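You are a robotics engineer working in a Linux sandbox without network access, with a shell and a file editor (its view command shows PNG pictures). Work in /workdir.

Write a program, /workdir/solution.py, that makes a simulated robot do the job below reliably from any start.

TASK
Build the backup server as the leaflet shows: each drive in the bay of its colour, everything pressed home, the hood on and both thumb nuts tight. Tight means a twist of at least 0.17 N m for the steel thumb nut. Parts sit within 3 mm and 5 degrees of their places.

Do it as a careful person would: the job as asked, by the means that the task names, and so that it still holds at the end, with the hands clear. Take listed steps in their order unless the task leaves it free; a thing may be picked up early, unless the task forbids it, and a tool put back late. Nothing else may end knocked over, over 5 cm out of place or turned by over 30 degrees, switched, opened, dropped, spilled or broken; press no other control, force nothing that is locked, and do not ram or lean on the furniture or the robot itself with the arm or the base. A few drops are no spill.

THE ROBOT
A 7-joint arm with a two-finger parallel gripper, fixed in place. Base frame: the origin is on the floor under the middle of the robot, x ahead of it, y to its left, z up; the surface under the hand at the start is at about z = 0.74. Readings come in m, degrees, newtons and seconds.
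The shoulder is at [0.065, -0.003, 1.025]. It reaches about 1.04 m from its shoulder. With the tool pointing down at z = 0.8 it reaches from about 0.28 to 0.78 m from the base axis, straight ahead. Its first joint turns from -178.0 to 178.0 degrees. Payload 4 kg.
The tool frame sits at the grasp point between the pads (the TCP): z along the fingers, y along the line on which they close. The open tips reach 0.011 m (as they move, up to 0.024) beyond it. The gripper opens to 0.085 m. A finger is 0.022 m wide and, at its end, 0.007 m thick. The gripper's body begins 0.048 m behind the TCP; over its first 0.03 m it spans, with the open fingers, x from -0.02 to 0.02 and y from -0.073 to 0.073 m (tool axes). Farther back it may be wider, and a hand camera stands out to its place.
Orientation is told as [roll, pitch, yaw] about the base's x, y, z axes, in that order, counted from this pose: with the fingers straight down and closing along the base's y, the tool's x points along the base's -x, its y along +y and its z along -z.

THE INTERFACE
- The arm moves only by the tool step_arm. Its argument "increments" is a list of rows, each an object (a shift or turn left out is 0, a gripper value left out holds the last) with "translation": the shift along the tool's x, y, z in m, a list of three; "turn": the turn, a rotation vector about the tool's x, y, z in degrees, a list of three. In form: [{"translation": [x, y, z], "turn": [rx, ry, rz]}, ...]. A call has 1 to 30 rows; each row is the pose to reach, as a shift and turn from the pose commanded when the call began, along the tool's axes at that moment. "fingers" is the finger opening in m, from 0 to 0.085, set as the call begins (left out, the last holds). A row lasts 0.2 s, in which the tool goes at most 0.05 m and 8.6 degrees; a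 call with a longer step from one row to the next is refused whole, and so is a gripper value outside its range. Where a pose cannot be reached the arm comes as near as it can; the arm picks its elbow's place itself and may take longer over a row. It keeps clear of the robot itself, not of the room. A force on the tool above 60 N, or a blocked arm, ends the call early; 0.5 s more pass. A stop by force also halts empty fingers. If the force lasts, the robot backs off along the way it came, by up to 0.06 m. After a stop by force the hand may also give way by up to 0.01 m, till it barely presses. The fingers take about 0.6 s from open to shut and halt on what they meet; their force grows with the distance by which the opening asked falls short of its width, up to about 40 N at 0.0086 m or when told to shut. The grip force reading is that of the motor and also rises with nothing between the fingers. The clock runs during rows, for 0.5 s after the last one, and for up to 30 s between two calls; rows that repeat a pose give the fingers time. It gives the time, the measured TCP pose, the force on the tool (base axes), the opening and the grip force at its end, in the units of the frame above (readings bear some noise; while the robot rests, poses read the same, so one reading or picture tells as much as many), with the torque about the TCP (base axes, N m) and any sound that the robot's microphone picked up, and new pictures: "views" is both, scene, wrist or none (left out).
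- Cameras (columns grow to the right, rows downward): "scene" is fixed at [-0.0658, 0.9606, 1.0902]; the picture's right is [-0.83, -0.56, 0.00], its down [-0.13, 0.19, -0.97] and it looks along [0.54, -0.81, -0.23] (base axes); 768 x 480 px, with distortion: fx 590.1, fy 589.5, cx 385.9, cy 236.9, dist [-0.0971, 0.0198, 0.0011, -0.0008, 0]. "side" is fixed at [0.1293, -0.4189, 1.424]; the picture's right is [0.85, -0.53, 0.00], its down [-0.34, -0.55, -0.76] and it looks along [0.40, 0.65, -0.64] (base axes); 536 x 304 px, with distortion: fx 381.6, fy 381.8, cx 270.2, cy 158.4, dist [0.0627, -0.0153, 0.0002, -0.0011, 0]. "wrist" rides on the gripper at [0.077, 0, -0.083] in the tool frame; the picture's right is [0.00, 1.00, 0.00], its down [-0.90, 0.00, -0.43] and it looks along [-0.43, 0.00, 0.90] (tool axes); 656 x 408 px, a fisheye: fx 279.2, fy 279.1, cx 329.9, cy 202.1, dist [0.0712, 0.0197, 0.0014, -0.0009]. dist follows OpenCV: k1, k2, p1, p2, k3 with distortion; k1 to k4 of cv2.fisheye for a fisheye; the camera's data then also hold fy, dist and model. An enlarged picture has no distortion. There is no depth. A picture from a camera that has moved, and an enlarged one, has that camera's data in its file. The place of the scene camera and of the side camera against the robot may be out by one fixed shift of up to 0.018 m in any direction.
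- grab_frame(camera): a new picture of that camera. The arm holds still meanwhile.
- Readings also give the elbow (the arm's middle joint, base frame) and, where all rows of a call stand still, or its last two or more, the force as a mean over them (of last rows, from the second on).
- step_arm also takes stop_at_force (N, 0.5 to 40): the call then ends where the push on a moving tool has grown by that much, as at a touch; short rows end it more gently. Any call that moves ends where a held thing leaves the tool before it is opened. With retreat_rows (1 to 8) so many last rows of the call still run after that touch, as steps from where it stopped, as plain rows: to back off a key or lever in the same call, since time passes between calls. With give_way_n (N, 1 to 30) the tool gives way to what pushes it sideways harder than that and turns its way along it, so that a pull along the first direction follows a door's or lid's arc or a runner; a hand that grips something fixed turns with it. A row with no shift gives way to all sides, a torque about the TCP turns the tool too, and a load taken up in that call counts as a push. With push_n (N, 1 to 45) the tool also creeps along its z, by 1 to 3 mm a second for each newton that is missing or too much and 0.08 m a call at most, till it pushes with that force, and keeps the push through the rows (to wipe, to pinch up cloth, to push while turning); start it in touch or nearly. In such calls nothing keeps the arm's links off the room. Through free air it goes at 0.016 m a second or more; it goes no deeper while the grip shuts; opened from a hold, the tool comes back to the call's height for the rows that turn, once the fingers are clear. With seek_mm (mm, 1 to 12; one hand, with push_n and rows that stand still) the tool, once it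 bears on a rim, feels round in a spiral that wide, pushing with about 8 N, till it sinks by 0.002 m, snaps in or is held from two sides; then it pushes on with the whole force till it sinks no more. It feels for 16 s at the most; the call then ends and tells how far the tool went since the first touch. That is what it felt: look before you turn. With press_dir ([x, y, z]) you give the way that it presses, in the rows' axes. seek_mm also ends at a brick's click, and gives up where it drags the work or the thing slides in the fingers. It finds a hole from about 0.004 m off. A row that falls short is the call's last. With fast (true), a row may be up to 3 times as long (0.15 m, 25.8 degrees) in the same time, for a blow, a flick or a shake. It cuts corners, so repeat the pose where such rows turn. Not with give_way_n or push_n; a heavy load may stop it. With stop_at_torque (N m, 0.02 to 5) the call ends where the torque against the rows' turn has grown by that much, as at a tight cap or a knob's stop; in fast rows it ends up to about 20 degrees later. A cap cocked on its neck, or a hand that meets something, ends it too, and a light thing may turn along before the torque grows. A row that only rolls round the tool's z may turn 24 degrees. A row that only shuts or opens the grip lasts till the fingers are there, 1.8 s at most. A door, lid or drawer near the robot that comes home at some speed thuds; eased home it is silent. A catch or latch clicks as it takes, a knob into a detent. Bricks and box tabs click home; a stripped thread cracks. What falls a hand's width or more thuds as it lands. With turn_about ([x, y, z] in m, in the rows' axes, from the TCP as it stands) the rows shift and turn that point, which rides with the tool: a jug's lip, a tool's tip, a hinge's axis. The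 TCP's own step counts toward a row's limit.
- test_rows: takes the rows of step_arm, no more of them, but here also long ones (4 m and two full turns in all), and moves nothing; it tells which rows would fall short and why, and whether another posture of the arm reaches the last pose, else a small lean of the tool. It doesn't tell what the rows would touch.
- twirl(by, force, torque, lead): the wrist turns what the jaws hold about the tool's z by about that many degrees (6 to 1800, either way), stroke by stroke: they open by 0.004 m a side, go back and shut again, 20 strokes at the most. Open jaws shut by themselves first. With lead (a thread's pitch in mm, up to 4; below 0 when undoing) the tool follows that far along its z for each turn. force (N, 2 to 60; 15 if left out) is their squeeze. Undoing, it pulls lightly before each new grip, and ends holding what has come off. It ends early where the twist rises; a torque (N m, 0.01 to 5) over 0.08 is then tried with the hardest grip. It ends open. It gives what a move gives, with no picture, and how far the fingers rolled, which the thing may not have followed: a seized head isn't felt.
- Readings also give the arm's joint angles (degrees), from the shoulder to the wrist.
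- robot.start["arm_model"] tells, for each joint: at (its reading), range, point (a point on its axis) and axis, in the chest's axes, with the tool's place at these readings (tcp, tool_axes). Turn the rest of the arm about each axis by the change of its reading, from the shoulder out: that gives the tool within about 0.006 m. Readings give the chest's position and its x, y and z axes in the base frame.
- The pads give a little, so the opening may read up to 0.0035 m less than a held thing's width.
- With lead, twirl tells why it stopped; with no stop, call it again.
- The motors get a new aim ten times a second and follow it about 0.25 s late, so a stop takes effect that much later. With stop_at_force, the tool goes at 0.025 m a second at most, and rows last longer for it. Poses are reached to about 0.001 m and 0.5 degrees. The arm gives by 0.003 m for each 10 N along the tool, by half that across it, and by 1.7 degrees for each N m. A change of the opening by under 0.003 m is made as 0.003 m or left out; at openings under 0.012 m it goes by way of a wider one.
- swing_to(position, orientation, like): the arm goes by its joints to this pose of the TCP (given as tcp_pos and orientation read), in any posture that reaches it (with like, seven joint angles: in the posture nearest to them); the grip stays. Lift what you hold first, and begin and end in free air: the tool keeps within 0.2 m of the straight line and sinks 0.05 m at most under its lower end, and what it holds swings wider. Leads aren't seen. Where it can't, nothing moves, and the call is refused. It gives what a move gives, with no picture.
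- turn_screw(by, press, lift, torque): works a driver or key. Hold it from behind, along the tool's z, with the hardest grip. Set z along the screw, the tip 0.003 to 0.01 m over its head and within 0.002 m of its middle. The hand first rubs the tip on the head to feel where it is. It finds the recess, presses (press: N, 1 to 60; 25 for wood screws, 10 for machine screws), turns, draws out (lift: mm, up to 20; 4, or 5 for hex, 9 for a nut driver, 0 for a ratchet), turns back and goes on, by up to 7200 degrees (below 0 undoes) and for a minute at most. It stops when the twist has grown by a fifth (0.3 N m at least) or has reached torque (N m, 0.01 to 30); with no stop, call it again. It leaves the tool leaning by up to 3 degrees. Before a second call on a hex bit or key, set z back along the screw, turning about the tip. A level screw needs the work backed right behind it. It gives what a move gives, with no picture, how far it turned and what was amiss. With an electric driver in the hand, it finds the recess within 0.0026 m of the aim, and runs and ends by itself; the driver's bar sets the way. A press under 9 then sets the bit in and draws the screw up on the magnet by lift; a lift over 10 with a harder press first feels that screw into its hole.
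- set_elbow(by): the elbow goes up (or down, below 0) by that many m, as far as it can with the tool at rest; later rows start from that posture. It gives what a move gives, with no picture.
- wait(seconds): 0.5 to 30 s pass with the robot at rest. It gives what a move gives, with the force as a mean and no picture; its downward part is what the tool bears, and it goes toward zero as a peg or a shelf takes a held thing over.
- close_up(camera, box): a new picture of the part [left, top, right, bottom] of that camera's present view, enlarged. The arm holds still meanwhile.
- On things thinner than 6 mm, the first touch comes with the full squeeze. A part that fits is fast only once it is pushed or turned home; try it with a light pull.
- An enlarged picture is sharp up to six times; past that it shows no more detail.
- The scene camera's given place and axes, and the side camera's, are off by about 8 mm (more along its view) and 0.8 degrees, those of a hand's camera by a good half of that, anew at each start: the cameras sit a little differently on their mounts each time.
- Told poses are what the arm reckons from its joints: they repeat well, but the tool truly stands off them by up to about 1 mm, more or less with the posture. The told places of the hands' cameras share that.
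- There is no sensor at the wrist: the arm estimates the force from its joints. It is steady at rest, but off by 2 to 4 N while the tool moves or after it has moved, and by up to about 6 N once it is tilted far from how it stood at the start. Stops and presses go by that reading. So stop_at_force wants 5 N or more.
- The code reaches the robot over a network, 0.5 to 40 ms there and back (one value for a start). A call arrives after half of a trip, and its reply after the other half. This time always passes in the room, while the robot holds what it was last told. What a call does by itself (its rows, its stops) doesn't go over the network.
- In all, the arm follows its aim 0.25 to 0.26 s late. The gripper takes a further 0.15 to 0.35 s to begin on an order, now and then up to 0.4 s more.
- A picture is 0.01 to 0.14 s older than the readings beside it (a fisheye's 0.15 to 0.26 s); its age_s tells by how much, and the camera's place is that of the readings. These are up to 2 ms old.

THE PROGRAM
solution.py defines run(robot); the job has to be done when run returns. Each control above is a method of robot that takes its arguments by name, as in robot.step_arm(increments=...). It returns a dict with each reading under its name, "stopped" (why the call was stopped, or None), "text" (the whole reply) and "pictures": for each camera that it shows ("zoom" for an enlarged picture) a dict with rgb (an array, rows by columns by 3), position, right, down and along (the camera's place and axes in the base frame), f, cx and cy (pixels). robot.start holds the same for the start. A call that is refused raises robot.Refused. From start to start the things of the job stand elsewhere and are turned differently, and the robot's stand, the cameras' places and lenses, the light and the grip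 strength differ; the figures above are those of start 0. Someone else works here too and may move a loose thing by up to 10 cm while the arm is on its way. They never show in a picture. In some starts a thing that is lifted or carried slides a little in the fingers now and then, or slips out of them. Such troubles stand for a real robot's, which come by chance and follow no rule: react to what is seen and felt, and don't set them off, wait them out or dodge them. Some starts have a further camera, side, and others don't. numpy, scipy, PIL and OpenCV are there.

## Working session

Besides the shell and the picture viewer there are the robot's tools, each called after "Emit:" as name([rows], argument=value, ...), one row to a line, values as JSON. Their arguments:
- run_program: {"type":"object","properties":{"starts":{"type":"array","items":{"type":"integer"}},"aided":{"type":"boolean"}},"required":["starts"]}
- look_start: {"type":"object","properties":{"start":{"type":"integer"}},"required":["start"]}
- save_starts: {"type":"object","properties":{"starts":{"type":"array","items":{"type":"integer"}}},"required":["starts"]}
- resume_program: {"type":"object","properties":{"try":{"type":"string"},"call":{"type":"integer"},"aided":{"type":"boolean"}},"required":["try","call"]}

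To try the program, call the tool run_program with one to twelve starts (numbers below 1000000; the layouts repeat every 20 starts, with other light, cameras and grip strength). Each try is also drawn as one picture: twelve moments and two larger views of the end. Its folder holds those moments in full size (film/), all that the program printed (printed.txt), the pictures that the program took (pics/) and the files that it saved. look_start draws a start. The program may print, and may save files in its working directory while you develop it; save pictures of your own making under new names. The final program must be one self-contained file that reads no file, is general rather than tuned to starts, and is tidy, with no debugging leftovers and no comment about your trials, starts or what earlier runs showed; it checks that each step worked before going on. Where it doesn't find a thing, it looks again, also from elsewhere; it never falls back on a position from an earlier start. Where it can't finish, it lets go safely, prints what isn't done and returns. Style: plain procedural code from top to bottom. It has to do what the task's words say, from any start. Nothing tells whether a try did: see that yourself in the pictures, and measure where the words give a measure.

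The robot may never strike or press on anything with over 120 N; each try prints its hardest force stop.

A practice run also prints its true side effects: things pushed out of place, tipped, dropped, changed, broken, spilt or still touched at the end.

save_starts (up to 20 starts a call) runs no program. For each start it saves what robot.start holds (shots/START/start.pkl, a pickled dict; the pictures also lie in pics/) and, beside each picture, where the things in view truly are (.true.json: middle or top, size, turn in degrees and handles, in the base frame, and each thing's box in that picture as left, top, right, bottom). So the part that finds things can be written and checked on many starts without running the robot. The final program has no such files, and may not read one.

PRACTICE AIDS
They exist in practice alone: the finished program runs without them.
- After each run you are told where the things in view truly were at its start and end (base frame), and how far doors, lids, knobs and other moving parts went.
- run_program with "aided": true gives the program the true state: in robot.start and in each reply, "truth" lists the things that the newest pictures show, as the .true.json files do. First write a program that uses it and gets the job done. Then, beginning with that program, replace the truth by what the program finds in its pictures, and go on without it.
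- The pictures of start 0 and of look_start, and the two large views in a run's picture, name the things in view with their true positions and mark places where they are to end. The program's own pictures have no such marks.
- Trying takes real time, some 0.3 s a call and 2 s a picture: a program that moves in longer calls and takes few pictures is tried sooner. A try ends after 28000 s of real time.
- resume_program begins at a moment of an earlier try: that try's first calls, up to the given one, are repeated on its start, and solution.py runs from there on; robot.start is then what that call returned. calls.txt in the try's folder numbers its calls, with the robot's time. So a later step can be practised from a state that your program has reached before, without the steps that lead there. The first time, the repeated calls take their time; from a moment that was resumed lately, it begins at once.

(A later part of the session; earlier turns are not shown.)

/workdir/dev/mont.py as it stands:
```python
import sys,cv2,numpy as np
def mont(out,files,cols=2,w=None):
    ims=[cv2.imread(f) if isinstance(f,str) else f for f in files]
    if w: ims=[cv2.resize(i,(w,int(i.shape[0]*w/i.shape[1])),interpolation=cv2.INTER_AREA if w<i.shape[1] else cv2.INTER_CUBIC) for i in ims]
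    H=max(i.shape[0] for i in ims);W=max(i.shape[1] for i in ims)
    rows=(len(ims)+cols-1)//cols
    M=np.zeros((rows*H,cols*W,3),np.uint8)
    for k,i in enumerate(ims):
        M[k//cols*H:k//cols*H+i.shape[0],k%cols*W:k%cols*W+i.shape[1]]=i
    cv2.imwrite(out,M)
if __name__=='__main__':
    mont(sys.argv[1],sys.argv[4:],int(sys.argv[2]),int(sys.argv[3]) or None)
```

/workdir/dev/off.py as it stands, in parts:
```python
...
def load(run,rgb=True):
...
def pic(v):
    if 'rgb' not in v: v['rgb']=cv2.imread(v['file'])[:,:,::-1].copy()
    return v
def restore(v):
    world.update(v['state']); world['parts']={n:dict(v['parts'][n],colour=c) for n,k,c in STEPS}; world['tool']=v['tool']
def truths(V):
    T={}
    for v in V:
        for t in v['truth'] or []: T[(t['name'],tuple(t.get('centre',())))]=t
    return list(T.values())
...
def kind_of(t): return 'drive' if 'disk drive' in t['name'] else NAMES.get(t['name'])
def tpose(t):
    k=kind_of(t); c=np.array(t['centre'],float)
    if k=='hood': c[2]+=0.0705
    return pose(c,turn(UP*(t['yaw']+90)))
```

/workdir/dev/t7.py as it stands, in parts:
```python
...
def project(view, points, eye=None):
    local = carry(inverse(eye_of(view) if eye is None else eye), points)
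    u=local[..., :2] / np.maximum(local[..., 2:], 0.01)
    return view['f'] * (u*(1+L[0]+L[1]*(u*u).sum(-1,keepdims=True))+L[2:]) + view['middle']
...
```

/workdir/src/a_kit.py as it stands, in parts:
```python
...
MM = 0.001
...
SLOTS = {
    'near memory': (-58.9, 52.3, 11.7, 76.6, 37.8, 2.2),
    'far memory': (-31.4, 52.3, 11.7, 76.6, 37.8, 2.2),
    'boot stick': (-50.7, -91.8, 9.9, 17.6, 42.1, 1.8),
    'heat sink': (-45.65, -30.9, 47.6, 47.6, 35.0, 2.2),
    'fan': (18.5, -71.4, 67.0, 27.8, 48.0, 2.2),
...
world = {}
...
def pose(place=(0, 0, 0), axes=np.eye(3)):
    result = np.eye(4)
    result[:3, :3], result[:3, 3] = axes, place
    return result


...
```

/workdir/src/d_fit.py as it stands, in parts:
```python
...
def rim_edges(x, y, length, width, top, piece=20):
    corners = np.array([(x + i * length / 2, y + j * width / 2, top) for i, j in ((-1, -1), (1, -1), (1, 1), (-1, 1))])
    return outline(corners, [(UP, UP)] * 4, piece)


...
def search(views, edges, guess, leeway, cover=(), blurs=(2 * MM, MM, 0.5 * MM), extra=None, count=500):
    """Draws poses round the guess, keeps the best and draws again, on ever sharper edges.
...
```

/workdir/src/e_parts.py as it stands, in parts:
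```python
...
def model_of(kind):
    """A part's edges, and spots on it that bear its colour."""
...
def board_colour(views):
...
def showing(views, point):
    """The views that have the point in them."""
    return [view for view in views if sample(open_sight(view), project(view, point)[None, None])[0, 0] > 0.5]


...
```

```bash
cd /workdir && cat > dev/t8.py <<'EOF'
exec(open('/workdir/dev/off.py').read())
ims=[]
for run in ['runs/017_start23','runs/017_start29']:
  V=load(run,False); restore(V[14]); T=[t for t in truths(V[7:14]) if kind_of(t)]; S=[pic(v) for v in V[7:14]]
  world['board_colour']=board_colour(S)
  im=np.full((656,656,3),255,np.uint8)
  for k,v in enumerate(S):
    items=[(tpose(t),model_of(kind_of(t))[0]) for t in T if t['tilt']==0 and kind_of(t) in('nut','sink','fan','stick','hood','drive')]
    items+=[(world['base']@pose((x*MM,y*MM,0)),np.array(rim_edges(0,0,lx,ly,top,8)+rim_edges(0,0,lx-2*w,ly-2*w,top,8))) for x,y,lx,ly,top,w in SLOTS.values()]
    for f,e in items:
        if not showing([v],f[:3,3]): continue
        g,s=search([v],e,f,np.array([3*MM,3*MM,1e-6,1e-3,1e-3,1e-3]),count=150,blurs=(2*MM,MM))
        if s<.35: continue
        a,b=project(v,f[:3,3]),project(v,g[:3,3])
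        cv2.line(im,tuple(a.astype(int)),tuple((a+(b-a)*10).astype(int)),[(0,0,255),(255,0,0)][k%2],1,cv2.LINE_AA); cv2.circle(im,tuple(a.astype(int)),2,(0,0,0),-1)
  ims.append(im)
mont('v/a.png',ims,2)
EOF
python3 dev/t8.py; ls runs/017_start23/pics | sed -n 20,24p; cat $(ls runs/017_start23/pics/*zoom.json | sed -n 9p)
```

```text
020_zoom.png
023_zoom.json
023_zoom.png
025_zoom.json
025_zoom.png
{"position": [0.4512, 0.4829, 1.1666], "right": [0.0005, -0.9964, -0.0849], "down": [-0.9977, 0.0053, -0.0686], "along": [0.0687, 0.0848, -0.994], "f": 460.0, "cx": 327.6, "cy": 328.0, "age_s": 0.197}
```

View /workdir/v/a.png

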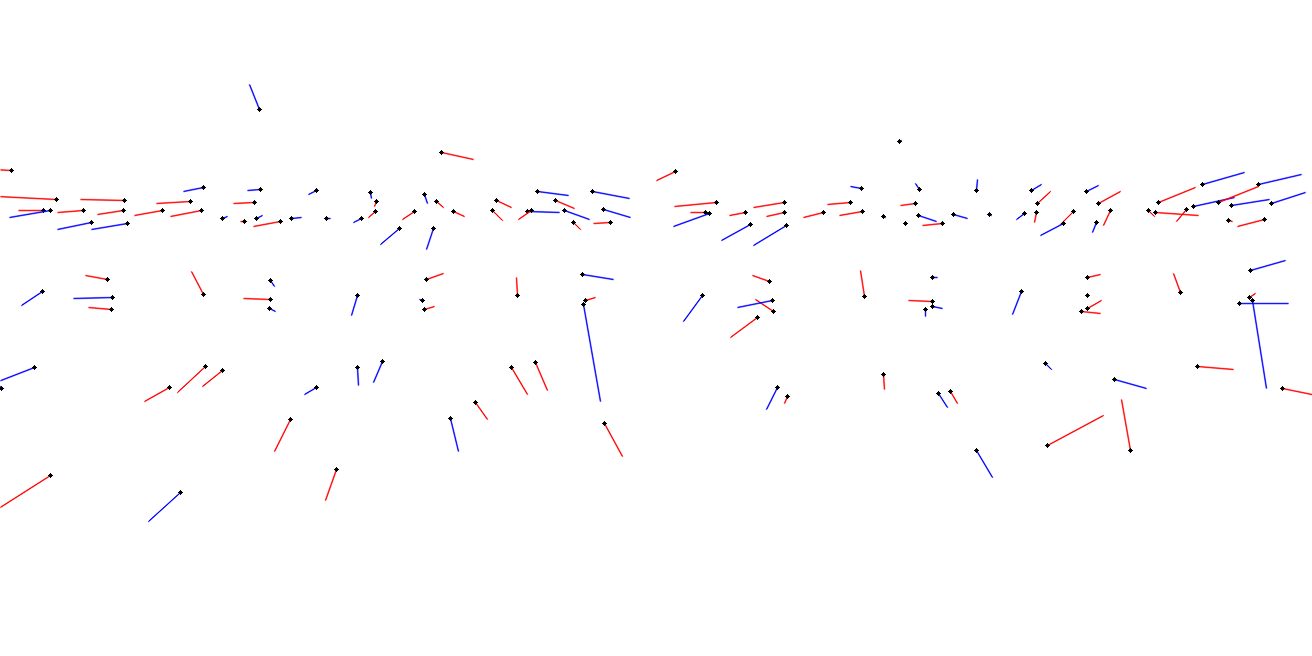

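```bash
cd /workdir && ls -la . src dev runs && cat build.sh && cat src/a_kit.py
```

```text
.:
total 84
drwxr-xr-x  9 agent agent  4096 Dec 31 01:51 .
drwxr-xr-x 22 root  root   4096 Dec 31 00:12 ..
-rwxr-xr-x  1 agent agent    73 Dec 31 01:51 build.sh
drwxr-xr-x  2 agent agent  4096 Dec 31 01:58 dev
drwxr-xr-x  2 agent agent  4096 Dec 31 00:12 pics
drwxr-xr-x 28 agent agent  4096 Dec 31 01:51 runs
drwxr-xr-x 22 agent agent  4096 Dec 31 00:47 shots
-rw-r--r--  1 agent agent 38795 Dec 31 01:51 solution.py
drwxr-xr-x  2 agent agent  4096 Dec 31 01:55 src
drwxr-xr-x  3 agent agent  4096 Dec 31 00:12 start0
-rw-r--r--  1 agent agent  1029 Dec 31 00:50 tab.py
drwxr-xr-x  2 agent agent  4096 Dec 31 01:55 v

dev:
total 80
drwxr-xr-x 2 agent agent 4096 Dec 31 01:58 .
drwxr-xr-x 9 agent agent 4096 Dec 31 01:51 ..
-rw-r--r-- 1 agent agent 2237 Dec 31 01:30 e1.py
-rw-r--r-- 1 agent agent 3830 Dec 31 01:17 lib.py
-rw-r--r-- 1 agent agent 2214 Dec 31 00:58 m1.py
-rw-r--r-- 1 agent agent 1690 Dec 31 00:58 m2.py
-rw-r--r-- 1 agent agent 1042 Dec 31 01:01 m3.py
-rw-r--r-- 1 agent agent 1717 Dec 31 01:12 m4.py
-rw-r--r-- 1 agent agent 1127 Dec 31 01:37 m5.py
-rw-r--r-- 1 agent agent  642 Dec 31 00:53 mont.py
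-rw-r--r-- 1 agent agent 2211 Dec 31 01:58 off.py
-rw-r--r-- 1 agent agent  792 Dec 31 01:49 t1.py
-rw-r--r-- 1 agent agent  329 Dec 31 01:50 t2.py
-rw-r--r-- 1 agent agent  594 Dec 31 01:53 t3.py
-rw-r--r-- 1 agent agent  664 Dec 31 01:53 t4.py
-rw-r--r-- 1 agent agent 1999 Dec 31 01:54 t5.py
-rw-r--r-- 1 agent agent 1407 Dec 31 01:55 t6.py
-rw-r--r-- 1 agent agent 1443 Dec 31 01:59 t7.py
-rw-r--r-- 1 agent agent 1056 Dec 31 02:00 t8.py
-rw-r--r-- 1 agent agent 2801 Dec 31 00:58 vis.py

runs:
total 112
drwxr-xr-x 28 agent agent 4096 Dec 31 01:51 .
drwxr-xr-x  9 agent agent 4096 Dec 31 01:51 ..
drwxr-xr-x  4 agent agent 4096 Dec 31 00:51 002_start0
drwxr-xr-x  4 agent agent 4096 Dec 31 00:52 003_start0
drwxr-xr-x  4 agent agent 4096 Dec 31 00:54 004_start0
drwxr-xr-x  3 agent agent 4096 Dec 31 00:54 005_start16
drwxr-xr-x  4 agent agent 4096 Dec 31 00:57 006_start0
drwxr-xr-x  4 agent agent 4096 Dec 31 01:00 007_start0
drwxr-xr-x  4 agent agent 4096 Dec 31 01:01 008_start0
drwxr-xr-x  4 agent agent 4096 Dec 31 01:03 009_start0
drwxr-xr-x  4 agent agent 4096 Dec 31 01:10 010_start0
drwxr-xr-x  4 agent agent 4096 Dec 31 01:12 011_start0
drwxr-xr-x  4 agent agent 4096 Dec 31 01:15 012_start0
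drwxr-xr-x  4 agent agent 4096 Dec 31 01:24 013_start0
drwxr-xr-x  4 agent agent 4096 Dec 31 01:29 014_start0
drwxr-xr-x  4 agent agent 4096 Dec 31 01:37 015_start0
drwxr-xr-x  4 agent agent 4096 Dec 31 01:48 016_start1
drwxr-xr-x  4 agent agent 4096 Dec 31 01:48 016_start9
drwxr-xr-x  4 agent agent 4096 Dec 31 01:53 017_start23
drwxr-xr-x  4 agent agent 4096 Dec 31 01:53 017_start24
drwxr-xr-x  4 agent agent 4096 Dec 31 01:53 017_start25
drwxr-xr-x  4 agent agent 4096 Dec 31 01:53 017_start26
drwxr-xr-x  4 agent agent 4096 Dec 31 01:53 017_start29
drwxr-xr-x  4 agent agent 4096 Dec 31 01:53 017_start30
drwxr-xr-x  4 agent agent 4096 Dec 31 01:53 017_start31
drwxr-xr-x  4 agent agent 4096 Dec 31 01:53 017_start34
drwxr-xr-x  4 agent agent 4096 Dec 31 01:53 017_start36
drwxr-xr-x  4 agent agent 4096 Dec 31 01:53 017_start37

src:
total 68
drwxr-xr-x 2 agent agent  4096 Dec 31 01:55 .
drwxr-xr-x 9 agent agent  4096 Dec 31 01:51 ..
-rw-r--r-- 1 agent agent 10750 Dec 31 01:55 a_kit.py
-rw-r--r-- 1 agent agent  6636 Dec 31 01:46 b_move.py
-rw-r--r-- 1 agent agent  3959 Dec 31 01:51 c_look.py
-rw-r--r-- 1 agent agent 15192 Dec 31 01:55 d_fit.py
-rw-r--r-- 1 agent agent  9259 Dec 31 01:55 e_parts.py
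-rw-r--r-- 1 agent agent   658 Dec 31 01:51 x_survey.py
-rw-r--r-- 1 agent agent  2277 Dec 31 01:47 y_shim.py
#!/bin/sh
cd /workdir; cat src/[a-m]_*.py $1 src/y_shim.py > solution.py
"""Builds the backup server in the order of its leaflet.

The hand camera is calibrated on the server base and every part is found by matching its
model to the pictures. Each part is then gripped, measured in the hand, pressed home and
checked. Lengths are in metres unless a table says mm; poses are 4 x 4 matrices.
"""
import itertools

import cv2
import numpy as np
from scipy.optimize import least_squares
from scipy.spatial.transform import Rotation

MM = 0.001
UP = np.array([0.0, 0.0, 1.0])
TOOL_DOWN = np.diag([-1.0, 1.0, -1.0])
TABLE_Z = 0.74

# The server in mm, from the middle of its foot: x along the bays, y across them, z up.
# Slots: middle x, y, outer length x, y, height of the rim, wall.
SLOTS = {
    'near memory': (-58.9, 52.3, 11.7, 76.6, 37.8, 2.2),
    'far memory': (-31.4, 52.3, 11.7, 76.6, 37.8, 2.2),
    'boot stick': (-50.7, -91.8, 9.9, 17.6, 42.1, 1.8),
    'heat sink': (-45.65, -30.9, 47.6, 47.6, 35.0, 2.2),
    'fan': (18.5, -71.4, 67.0, 27.8, 48.0, 2.2),
    'filter': (18.3, -102.9, 68.6, 13.8, 48.6, 2.2),
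    'blue drive': (28.5, -35.0, 78.7, 22.85, 58.3, 2.0),
    'green drive': (28.5, -1.5, 78.7, 22.85, 58.3, 2.0),
    'yellow drive': (28.5, 32.0, 78.7, 22.85, 58.3, 2.0),
    'orange drive': (28.5, 65.5, 78.7, 22.85, 58.3, 2.0),
    'red drive': (28.5, 99.0, 78.7, 22.85, 58.3, 2.0),
}
STUDS = {'near nut': (-61.0, 106.0), 'far nut': (61.0, -106.0)}
FLOOR, STUD_TOP, HOOD_SEAT, NUT_SEAT = 30.0, 150.0, 167.5, 149.0
BOARD_SIZE = (330.0, 830.0, 8.0)

# Parts in mm, as they stand in the server. The hood is reckoned from the bar of its handle.
# size: of what is gripped; depth: how far the fingertips go below its top;
# holder: size of the wooden holder that it may stand in.
KINDS = {
    'memory': dict(size=(4, 68, 30), depth=14, holder=(14, 79, 8)),
    'stick': dict(size=(9, 18, 44), depth=17, holder=(18, 27, 12)),
    'sink': dict(size=(40, 40, 32), depth=19),
    'fan': dict(size=(60, 20, 60), depth=24, holder=(70, 30, 10)),
    'filter': dict(size=(60, 6, 75), depth=20, holder=(70, 16, 15)),
    'drive': dict(size=(70, 15, 100), depth=25, holder=(80, 25, 18)),
    'hood': dict(size=(16, 100, 13), depth=19),
    'nut': dict(size=(24, 24, 15), depth=10),
    'fan holder': dict(size=(70, 30, 10)),
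}
HOOD_LEGS = [((0, y, -15.5), (12, 12, 18)) for y in (-42, 42)]
HOOD_BODY = ((0, 0, -86), (154, 244, 123))

PAINTS = {'red': (130, 30, 30), 'orange': (150, 75, 25), 'yellow': (150, 120, 30), 'green': (40, 100, 50),
          'blue': (35, 60, 130), 'white': (140, 140, 140)}

# Colours against the board's: logarithms of red / green, blue / green and brightness.
SHADES = [('board', -0.03, 0.05, 0.2), ('board', -0.03, 0.03, -0.5), ('wood', 0.33, -0.45, 0.5), ('wood', 0.36, -0.47, -0.3),
          ('black', 0.17, -0.14, -0.65), ('black', 0.12, -0.1, -1.4), ('steel', 0.18, -0.17, 0.5), ('steel', 0.17, -0.15, 1.2),
          ('dark green', -0.25, -0.35, -0.3), ('green', -0.5, -0.72, 0.0), ('red', 1.23, -0.26, -0.1),
          ('orange', 0.77, -0.93, 0.1), ('yellow', 0.34, -1.2, 0.3), ('blue', -0.23, 0.42, 0.0), ('purple', 0.53, 0.45, 0.0),
          ('other', -0.8, -0.15, -0.2), ('other', 0.7, -0.5, -0.2)]

# The leaflet's steps: name, kind, colour.
STEPS = [
    ('far memory', 'memory', 'dark green'), ('near memory', 'memory', 'dark green'),
    ('boot stick', 'stick', 'purple'), ('heat sink', 'sink', 'steel'),
    ('fan', 'fan', 'black'), ('filter', 'filter', 'steel'),
    ('blue drive', 'drive', 'blue'), ('green drive', 'drive', 'green'),
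    ('yellow drive', 'drive', 'yellow'), ('orange drive', 'drive', 'orange'),
    ('red drive', 'drive', 'red'), ('hood', 'hood', 'black'),
    ('near nut', 'nut', 'steel'), ('far nut', 'nut', 'steel'),
]

# What the program knows: the last reading, the camera's mount, the base, the board, the parts.
world = {}


# ---------------------------------------------------------------- poses and boxes

def turn(vector):
    """Rotation matrix of a rotation vector in degrees."""
    return Rotation.from_rotvec(np.asarray(vector, float), degrees=True).as_matrix()


def turn_vector(matrix):
    return Rotation.from_matrix(matrix).as_rotvec(degrees=True)


def pose(place=(0, 0, 0), axes=np.eye(3)):
    result = np.eye(4)
    result[:3, :3], result[:3, 3] = axes, place
    return result


def inverse(frame):
    return pose(-frame[:3, :3].T @ frame[:3, 3], frame[:3, :3].T)


def shifted(frame, shift):
    return pose(frame[:3, 3] + shift, frame[:3, :3])


def nudged(frame, change):
    """The frame shifted by change[:3] and turned by change[3:] degrees, along its own axes."""
    return frame @ pose(change[:3], turn(change[3:]))


def carry(frame, points):
    return np.asarray(points) @ frame[:3, :3].T + frame[:3, 3]


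def unit(vector):
    return vector / (np.linalg.norm(vector, axis=-1, keepdims=True) + 1e-12)


def angle(a, b):
    return np.degrees(np.arccos(np.clip(np.sum(unit(a) * unit(b), axis=-1), -1, 1)))


def apart(a, b):
    """Distance and angle between two poses."""
    return np.linalg.norm(a[:3, 3] - b[:3, 3]), np.linalg.norm(turn_vector(a[:3, :3].T @ b[:3, :3]))


def tilt_and_yaw(axes):
    """Splits a rotation into a turn about the vertical and a tilt that follows it."""
    tilt = unit(np.cross(UP, axes[:, 2]) + [1e-9, 0, 0]) * angle(UP, axes[:, 2])
    level = turn(-tilt) @ axes
    return tilt, np.degrees(np.arctan2(level[1, 0], level[0, 0]))


def levelled(frame):
    return pose(frame[:3, 3], turn(UP * tilt_and_yaw(frame[:3, :3])[1]))


def boxes(frame, shapes):
    """Boxes as (pose, half sizes) from (middle, size) in mm."""
    return [(frame @ pose(np.multiply(middle, MM)), np.multiply(size, MM / 2)) for middle, size in shapes]


def stack(solids):
    return np.array([frame for frame, _ in solids]), np.array([half for _, half in solids])


def clearance(movers, fixed, sweep=np.zeros(3)):
    """Least gap between two sets of boxes while the first is swept along a line; below 0 they meet."""
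    (frames_a, half_a), (frames_b, half_b) = stack(movers), stack(fixed)
    offset = frames_b[None, :, :3, 3] - frames_a[:, None, :3, 3] - sweep / 2
    spans_a = np.abs(frames_a[:, :3, :3] * half_a[:, None]).sum(2) + np.abs(sweep) / 2
    spans_b = np.abs(frames_b[:, :3, :3] * half_b[:, None]).sum(2)
    i, j = np.nonzero((np.abs(offset) - spans_a[:, None] - spans_b[None]).max(2) < 0.04)
    if len(i) == 0:
        return 0.04
    a, b = frames_a[i, :3, :3].transpose(0, 2, 1), frames_b[j, :3, :3].transpose(0, 2, 1)
    crossed = np.cross(a[:, :, None], b[:, None]).reshape(-1, 9, 3)
    axes = np.concatenate([a, b, crossed, np.cross(a, sweep), np.cross(b, sweep)], axis=1)
    usable = np.linalg.norm(axes, axis=2) > 1e-5
    axes = unit(axes)
    gaps = (np.abs(axes @ offset[i, j, :, None]) - np.abs(axes @ a.transpose(0, 2, 1)) @ half_a[i, :, None]
            - np.abs(axes @ b.transpose(0, 2, 1)) @ half_b[j, :, None])[..., 0] - np.abs(axes @ sweep) / 2
    return min(np.where(usable, gaps, -1).max(1).min(), 0.04)


def hidden(eye, points, solids):
    """Which points are covered by a box, seen from the eye."""
    if not solids:
        return np.zeros(len(points), bool)
    frames, half = stack(solids)
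    start = np.einsum('bj,bjk->bk', eye - frames[:, :3, 3], frames[:, :3, :3])[:, None]
    ray = (points - eye) @ frames[:, :3, :3] + 1e-12
    near, far = (-half[:, None] - start) / ray, (half[:, None] - start) / ray
    enter, leave = np.minimum(near, far).max(2), np.maximum(near, far).min(2)
    return ((enter < leave) & (enter > 0) & (enter < 0.99)).any(0)


# ---------------------------------------------------------------- models of the hand and the kit

def tip_reach(opening):
    """How far the fingertips stand beyond the TCP."""
    return np.sqrt(0.0575 ** 2 - (opening / 2 - 0.0055) ** 2) - 0.033


def hand_boxes(tool, opening):
    """Four boxes for the fingers, then their links, the body and the cameras."""
    gap, tip = opening / 2 / MM, tip_reach(opening) / MM
    widest = 62 + 0.3 * gap
    spans = [(-11, 11, side * gap, side * (gap + thick), tip - back, tip - front)
             for side in (-1, 1) for thick, back, front in ((7, 5, 0), (13.5, 38, 5))]
    spans += [(-14, 14, -gap - 33, gap + 33, tip - 58, tip - 38),
              (-20, 20, -min(gap + 48, widest), min(gap + 48, widest), tip - 75, tip - 58),
              (-20, 20, -widest, widest, -100, tip - 75), (-38, 38, -38, 38, -330, -100),
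              (-54, -20, -17, 17, -120, -82), (55, 97, -20, 20, -120, -84), (32, 77, -42, 42, -162, -120)]
    spans = np.reshape(spans, (-1, 3, 2))
    return boxes(tool, zip(spans.mean(2), np.ptp(spans, axis=2)))


def size_of(kind):
    return np.multiply(KINDS[kind]['size'], MM)


def part_boxes(kind, frame):
    shapes = [((0, 0, 0), KINDS[kind]['size'])]
    return boxes(frame, shapes + (HOOD_LEGS + [HOOD_BODY] if kind == 'hood' else []))


def lowest_point(solids):
    return min(frame[2, 3] - np.abs(frame[2, :3]) @ half for frame, half in solids)


def standing_height(kind):
    """Height of a part's origin over what it stands on."""
    return -lowest_point(part_boxes(kind, np.eye(4)))


def seat_of(name):
    """Where a part belongs, given where the base now stands."""
    if name == 'hood':
        place = (0, 0, HOOD_SEAT)
    elif name in STUDS:
        place = (*STUDS[name], NUT_SEAT)
    else:
        place = (*SLOTS[name][:2], FLOOR + KINDS[world['parts'][name]['kind']]['size'][2] / 2)
    return world['base'] @ pose(np.multiply(place, MM))


def base_boxes():
    shapes = [((0, 0, 10), (162, 252, 20)), ((0, 0, 25), (148, 238, 10))]
    shapes += [((x, y, (FLOOR + top) / 2), (lx, ly, top - FLOOR)) for x, y, lx, ly, top, _ in SLOTS.values()]
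    shapes += [((x, y, (FLOOR + STUD_TOP) / 2), (10, 10, STUD_TOP - FLOOR)) for x, y in STUDS.values()]
    return boxes(world['base'], shapes)


def loose_boxes(without=(), opaque=False):
    """Boxes of the parts whose places are known."""
    solids = []
    for name, part in world['parts'].items():
        if part['pose'] is not None and name not in without:
            shapes = part_boxes(part['kind'], part['pose'])
            solids += shapes[:3] if opaque else shapes
    return solids


def obstacles(without=()):
    """Everything that the hand has to keep off, including the leaflet behind the board."""
    if world['base'] is None:
        return boxes(pose((0.6, 0, TABLE_Z)), [((0, 0, 130), (1200, 2400, 260))])
    board = world['board']
    ground = boxes(board, [((0, 0, -BOARD_SIZE[2] / 2), BOARD_SIZE), ((0, 0, -28), (2000, 2400, 40))])
    leaflet = boxes(board @ pose((0.175, 0, -0.008), turn([0, -55, 0])), [((170, 0, -20), (340, 420, 40))])
    return ground + leaflet + base_boxes() + world['holders'] + loose_boxes(without)
```

```bash
cd /workdir && cat src/b_move.py src/c_look.py
```

```text
# ---------------------------------------------------------------- moving the arm

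def take_reading(reply):
    world['reading'] = reply
    axes = Rotation.from_euler('xyz', reply['orientation'], degrees=True).as_matrix() @ TOOL_DOWN
    world['tool'] = pose(reply['tcp_pos'], axes)
    return reply


def tool_axes(yaw, tilt=np.zeros(3)):
    return turn(tilt) @ turn(UP * yaw) @ TOOL_DOWN


def wrist_of(tool):
    """The wrist's place, from the shoulder."""
    return tool[:3, 3] - world['links'][2] * tool[:3, 2] - world['shoulder']


def joints_for(tool):
    """Joint angles that put the tool there with the elbow up, or None if a joint would near its limit."""
    upper, fore, _ = world['links']
    wrist = wrist_of(tool)
    span = np.linalg.norm(wrist)
    if not 0.27 < span <= world['reach'] + 1e-6 or np.hypot(*wrist[:2]) < 0.14:
        return None
    hinge = unit(np.cross(UP, wrist))
    lift = np.degrees(np.arccos((upper ** 2 + span ** 2 - fore ** 2) / (2 * upper * span)))
    upper_arm = turn(-hinge * lift) @ wrist / span
    forearm = unit(wrist - upper * upper_arm)
    bend = unit(np.cross(forearm, tool[:3, 2]))
    joints = np.array([
        np.degrees(np.arctan2(wrist[1], wrist[0])), angle(UP, upper_arm), 0, angle(upper_arm, forearm),
        np.degrees(np.arctan2(np.cross(bend, hinge) @ forearm, bend @ hinge)), angle(forearm, tool[:3, 2]),
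        np.degrees(np.arctan2(np.cross(bend, tool[:3, 1]) @ tool[:3, 2], -bend @ tool[:3, 1]))])
    return joints if abs(joints[4]) < 110 and 18 < joints[5] < 111 and abs(joints[6]) < 165 else None


def within_reach(tool):
    """The pose, drawn in level toward the shoulder if it lies too far out."""
    wrist = wrist_of(tool)
    out = np.hypot(*wrist[:2])
    room = np.sqrt(max(world['reach'] ** 2 - wrist[2] ** 2, 0.01))
    return shifted(tool, -np.append(wrist[:2], 0) * max(0, 1 - room / out))


def follow(path, hold=1, **options):
    """Runs through the poses, one to a row, and stays at the last one for some more rows."""
    if 'fingers' in options:
        world['opening'] = options['fingers']
    path = list(path) + [path[-1]] * hold
    origin = world['tool']
    for first in range(0, len(path), 30):
        steps = [inverse(origin) @ frame for frame in path[first:first + 30]]
        rows = [{'translation': step[:3, 3].tolist(), 'turn': turn_vector(step[:3, :3]).tolist()} for step in steps]
        reply = take_reading(world['robot'].step_arm(increments=rows, **options))
        origin = path[first + len(rows) - 1]
        if reply['stopped'] or 'short by' in reply['text']:
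            return reply['stopped'] or 'out of reach'
    return None


def between(start, end, stride=0.04, lead=pose(axes=TOOL_DOWN), laps=0):
    """Poses from start to end; the frame `lead`, which rides with the tool, goes straight and tilts least."""
    a, b = start @ lead, end @ lead
    (tilt_a, yaw_a), (tilt_b, yaw_b) = tilt_and_yaw(a[:3, :3]), tilt_and_yaw(b[:3, :3])
    swing = (yaw_b - yaw_a + 180) % 360 - 180
    swing -= 360 * laps * np.sign(swing)
    rotation = abs(swing) + np.linalg.norm(tilt_b - tilt_a)
    length = np.linalg.norm(b[:3, 3] - a[:3, 3]) + np.radians(rotation) * np.linalg.norm(lead[:3, 3])
    count = int(max(length / stride, rotation / 8)) + 1
    back = inverse(lead)
    return [pose(a[:3, 3] + (b[:3, 3] - a[:3, 3]) * t, turn(tilt_a + (tilt_b - tilt_a) * t) @ turn(UP * (yaw_a + swing * t))) @ back
            for t in np.arange(1, count + 1) / count]


def slide(goal, stride=0.02, hold=1, **options):
    """A straight move; returns why it stopped early, or None."""
    return follow(between(world['tool'], goal, stride), hold, **options)


def set_fingers(opening):
    return follow([world['tool']], hold=1, fingers=float(np.clip(opening, 0, 0.085)))


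def moving_boxes(tool, held=None):
    """The hand and the part in it, given as (name, its pose in the tool's frame)."""
    if held is None:
        return hand_boxes(tool, max(world['opening'], world['reading']['grip_width']))
    kind = world['parts'][held[0]]['kind']
    return hand_boxes(tool, world['reading']['grip_width']) + part_boxes(kind, tool @ held[1])


def route(start, goal, held=None):
    """A path up, across and down that is in reach and keeps off everything known, or None."""
    fixed = obstacles(without=held[:1] if held else ())
    lead = held[1] if held else pose(axes=TOOL_DOWN)
    heights = [(frame @ lead)[2, 3] for frame in (start, goal)]
    ends = [clearance(moving_boxes(frame, held), fixed) for frame in (start, goal)]
    for margin, rise, inward, laps in itertools.product((0.02, 0.008), np.arange(0, 0.26, 0.025), (0, 0.12, -0.12), (0, 1)):
        over = [shifted(frame, UP * (max(heights) + rise - height if rise else 0)) for frame, height in zip((start, goal), heights)]
        across = between(*over, lead=lead, laps=laps)
        outward = unit((over[0][:3, 3] + over[1][:3, 3]) * [1, 1, 0])
        bow = np.sin(np.linspace(0, np.pi, len(across) + 1)[1:]) * inward
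        across = [shifted(frame, -outward * amount) for frame, amount in zip(across, bow)]
        legs = [(between(start, over[0]) if rise else [], min(ends[0] - MM, margin)), (across, margin),
                (between(over[1], goal) if rise else [], min(ends[1] - MM, margin))]
        path = [(within_reach(frame), need) for frames, need in legs for frame in frames]
        if path_is_free(start, path, held, fixed):
            return [frame for frame, _ in path]
    return None


def path_is_free(start, path, held, fixed):
    last, roll = start, None
    for frame, _ in path:
        joints = joints_for(frame)
        if joints is None or apart(last, frame)[0] > 0.049 or roll is not None and abs(joints[6] - roll) > 60:
            return False
        last, roll = frame, joints[6]
    before = [start] + [frame for frame, _ in path]
    return all(clearance(moving_boxes(frame, held), fixed, last[:3, 3] - frame[:3, 3]) >= need
               for last, (frame, need) in zip(before, path))


def swing(goal):
    """Goes by the joints to the pose, with the elbow up. For free air only."""
    angles = Rotation.from_matrix(goal[:3, :3] @ TOOL_DOWN).as_euler('xyz', degrees=True)
    take_reading(world['robot'].swing_to(position=goal[:3, 3].tolist(), orientation=angles.tolist(),
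                                         like=joints_for(goal).tolist()))


def travel(goal, held=None, **options):
    """Moves through free air to the goal; returns why it did not get there, or None."""
    path = route(world['tool'], goal, held)
    if path is None:
        return 'no way there'
    return follow(path, hold=2, **options)


# ---------------------------------------------------------------- taking pictures

def camera_of(picture):
    return pose(picture['position'], np.column_stack([picture['right'], picture['down'], picture['along']]))


def snapshot(target, radius):
    """An enlarged hand-camera picture of the ball round the target, from where the arm stands."""
    lens = world['lens']
    ray = carry(inverse(world['tool'] @ world['mount']), target)
    off_axis = np.radians(angle(ray, UP))
    bent = off_axis * (1 + np.dot(lens['dist'], off_axis ** np.array([2, 4, 6, 8])))
    middle = unit(ray[:2]) * bent * lens['f'] + [lens['cx'], lens['cy']]
    height, width = lens['rgb'].shape[:2]
    half = int(np.clip(1.03 * lens['f'] * np.arctan(radius / np.linalg.norm(ray)), 55, height / 2 - 2))
    x, y = np.clip(middle, half, [width - half - 1, height - half - 1]).astype(int).tolist()
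    picture = world['robot'].close_up(camera='wrist', box=[x - half, y - half, x + half, y + half])['pictures']['zoom']
    return {'told': camera_of(picture), 'f': picture['f'], 'middle': np.array([picture['cx'], picture['cy']]),
            'rgb': picture['rgb'], 'tool': world['tool'], 'opening': world['reading']['grip_width']}


def viewpoints(target, radius, slant, distance, yaw):
    """Tool poses from which the camera sees the target, the most suitable first."""
    mount = world['mount']
    level = turn([0, np.degrees(np.arctan2(-mount[0, 2], mount[2, 2])), 0])
    now = tilt_and_yaw(world['tool'][:3, :3] @ TOOL_DOWN)[1]
    spare = 38 - np.degrees(np.arctan(radius / distance))
    steps = (0, -0.2, 0.2, -0.45, 0.45, -0.8, 0.8)
    options = []
    for dx, dy, farther, spin, aside in itertools.product(steps, steps, (1, 1.2, 1.5), range(-150, 181, 30), (0, 12, 22)):
        if aside == 0 or aside < spare:
            cost = 4 * np.hypot(dx, dy) + 3 * farther + abs(spin) / (200 if yaw is None else 40) - aside / 60
            options.append((cost, dx, dy, farther, spin, aside))
    for _, dx, dy, farther, spin, aside in sorted(options):
        back = unit(np.array([slant[0] + dx, slant[1] + dy, 1]))
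        axes = tool_axes((now if yaw is None else yaw) + spin, unit(np.cross(UP, back)) * angle(UP, back))
        axes = axes @ level @ turn([0, -aside, 0])
        yield pose(target + back * distance * farther - axes @ mount[:3, 3], axes)


def look(target, radius, slant=(0, 0), distance=0.24, yaw=None):
    """Goes to where the camera sees the target from about that side and returns a list with the view."""
    fixed, tries = obstacles() + boxes(pose((0.6, 0, TABLE_Z)), [((0, 0, 80), (2000, 2400, 160))]), 0
    for tool in viewpoints(np.asarray(target, float), radius, slant, distance, yaw):
        if joints_for(tool) is None or clearance(moving_boxes(tool), fixed) < 0.03:
            continue
        if travel(tool) is None:
            return [snapshot(target, radius)]
        tries += 1
        if tries == 4:
            break
    return []


def wake_up(robot):
    """Reads the arm's model, lifts the hand and brings the elbow up."""
    start = take_reading(robot.start)
    arm = start['arm_model']
    points = np.array(arm['point'] + [arm['tcp']]) + start['chest position']
    shoulder = np.append(points[0, :2], points[1, 2])
    links = [np.linalg.norm(a - b) for a, b in ((points[3], shoulder), (points[5], points[3]), (points[7], points[5]))]
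    world.update(robot=robot, shoulder=shoulder, links=links, reach=links[0] + links[1] - 0.018, opening=0.085,
                 lens=start['pictures']['wrist'], mount_error=np.zeros(6), base=None, board=None, holders=[],
                 mount=inverse(world['tool']) @ camera_of(start['pictures']['wrist']),
                 parts={name: dict(kind=kind, colour=colour, pose=None, home=False) for name, kind, colour in STEPS})
    slide(shifted(world['tool'], UP * max(1.15 - world['tool'][2, 3], 0)), stride=0.04, fingers=0.085)
    swing(pose((0.45, 0.15, 1.15), tool_axes(190)))
```

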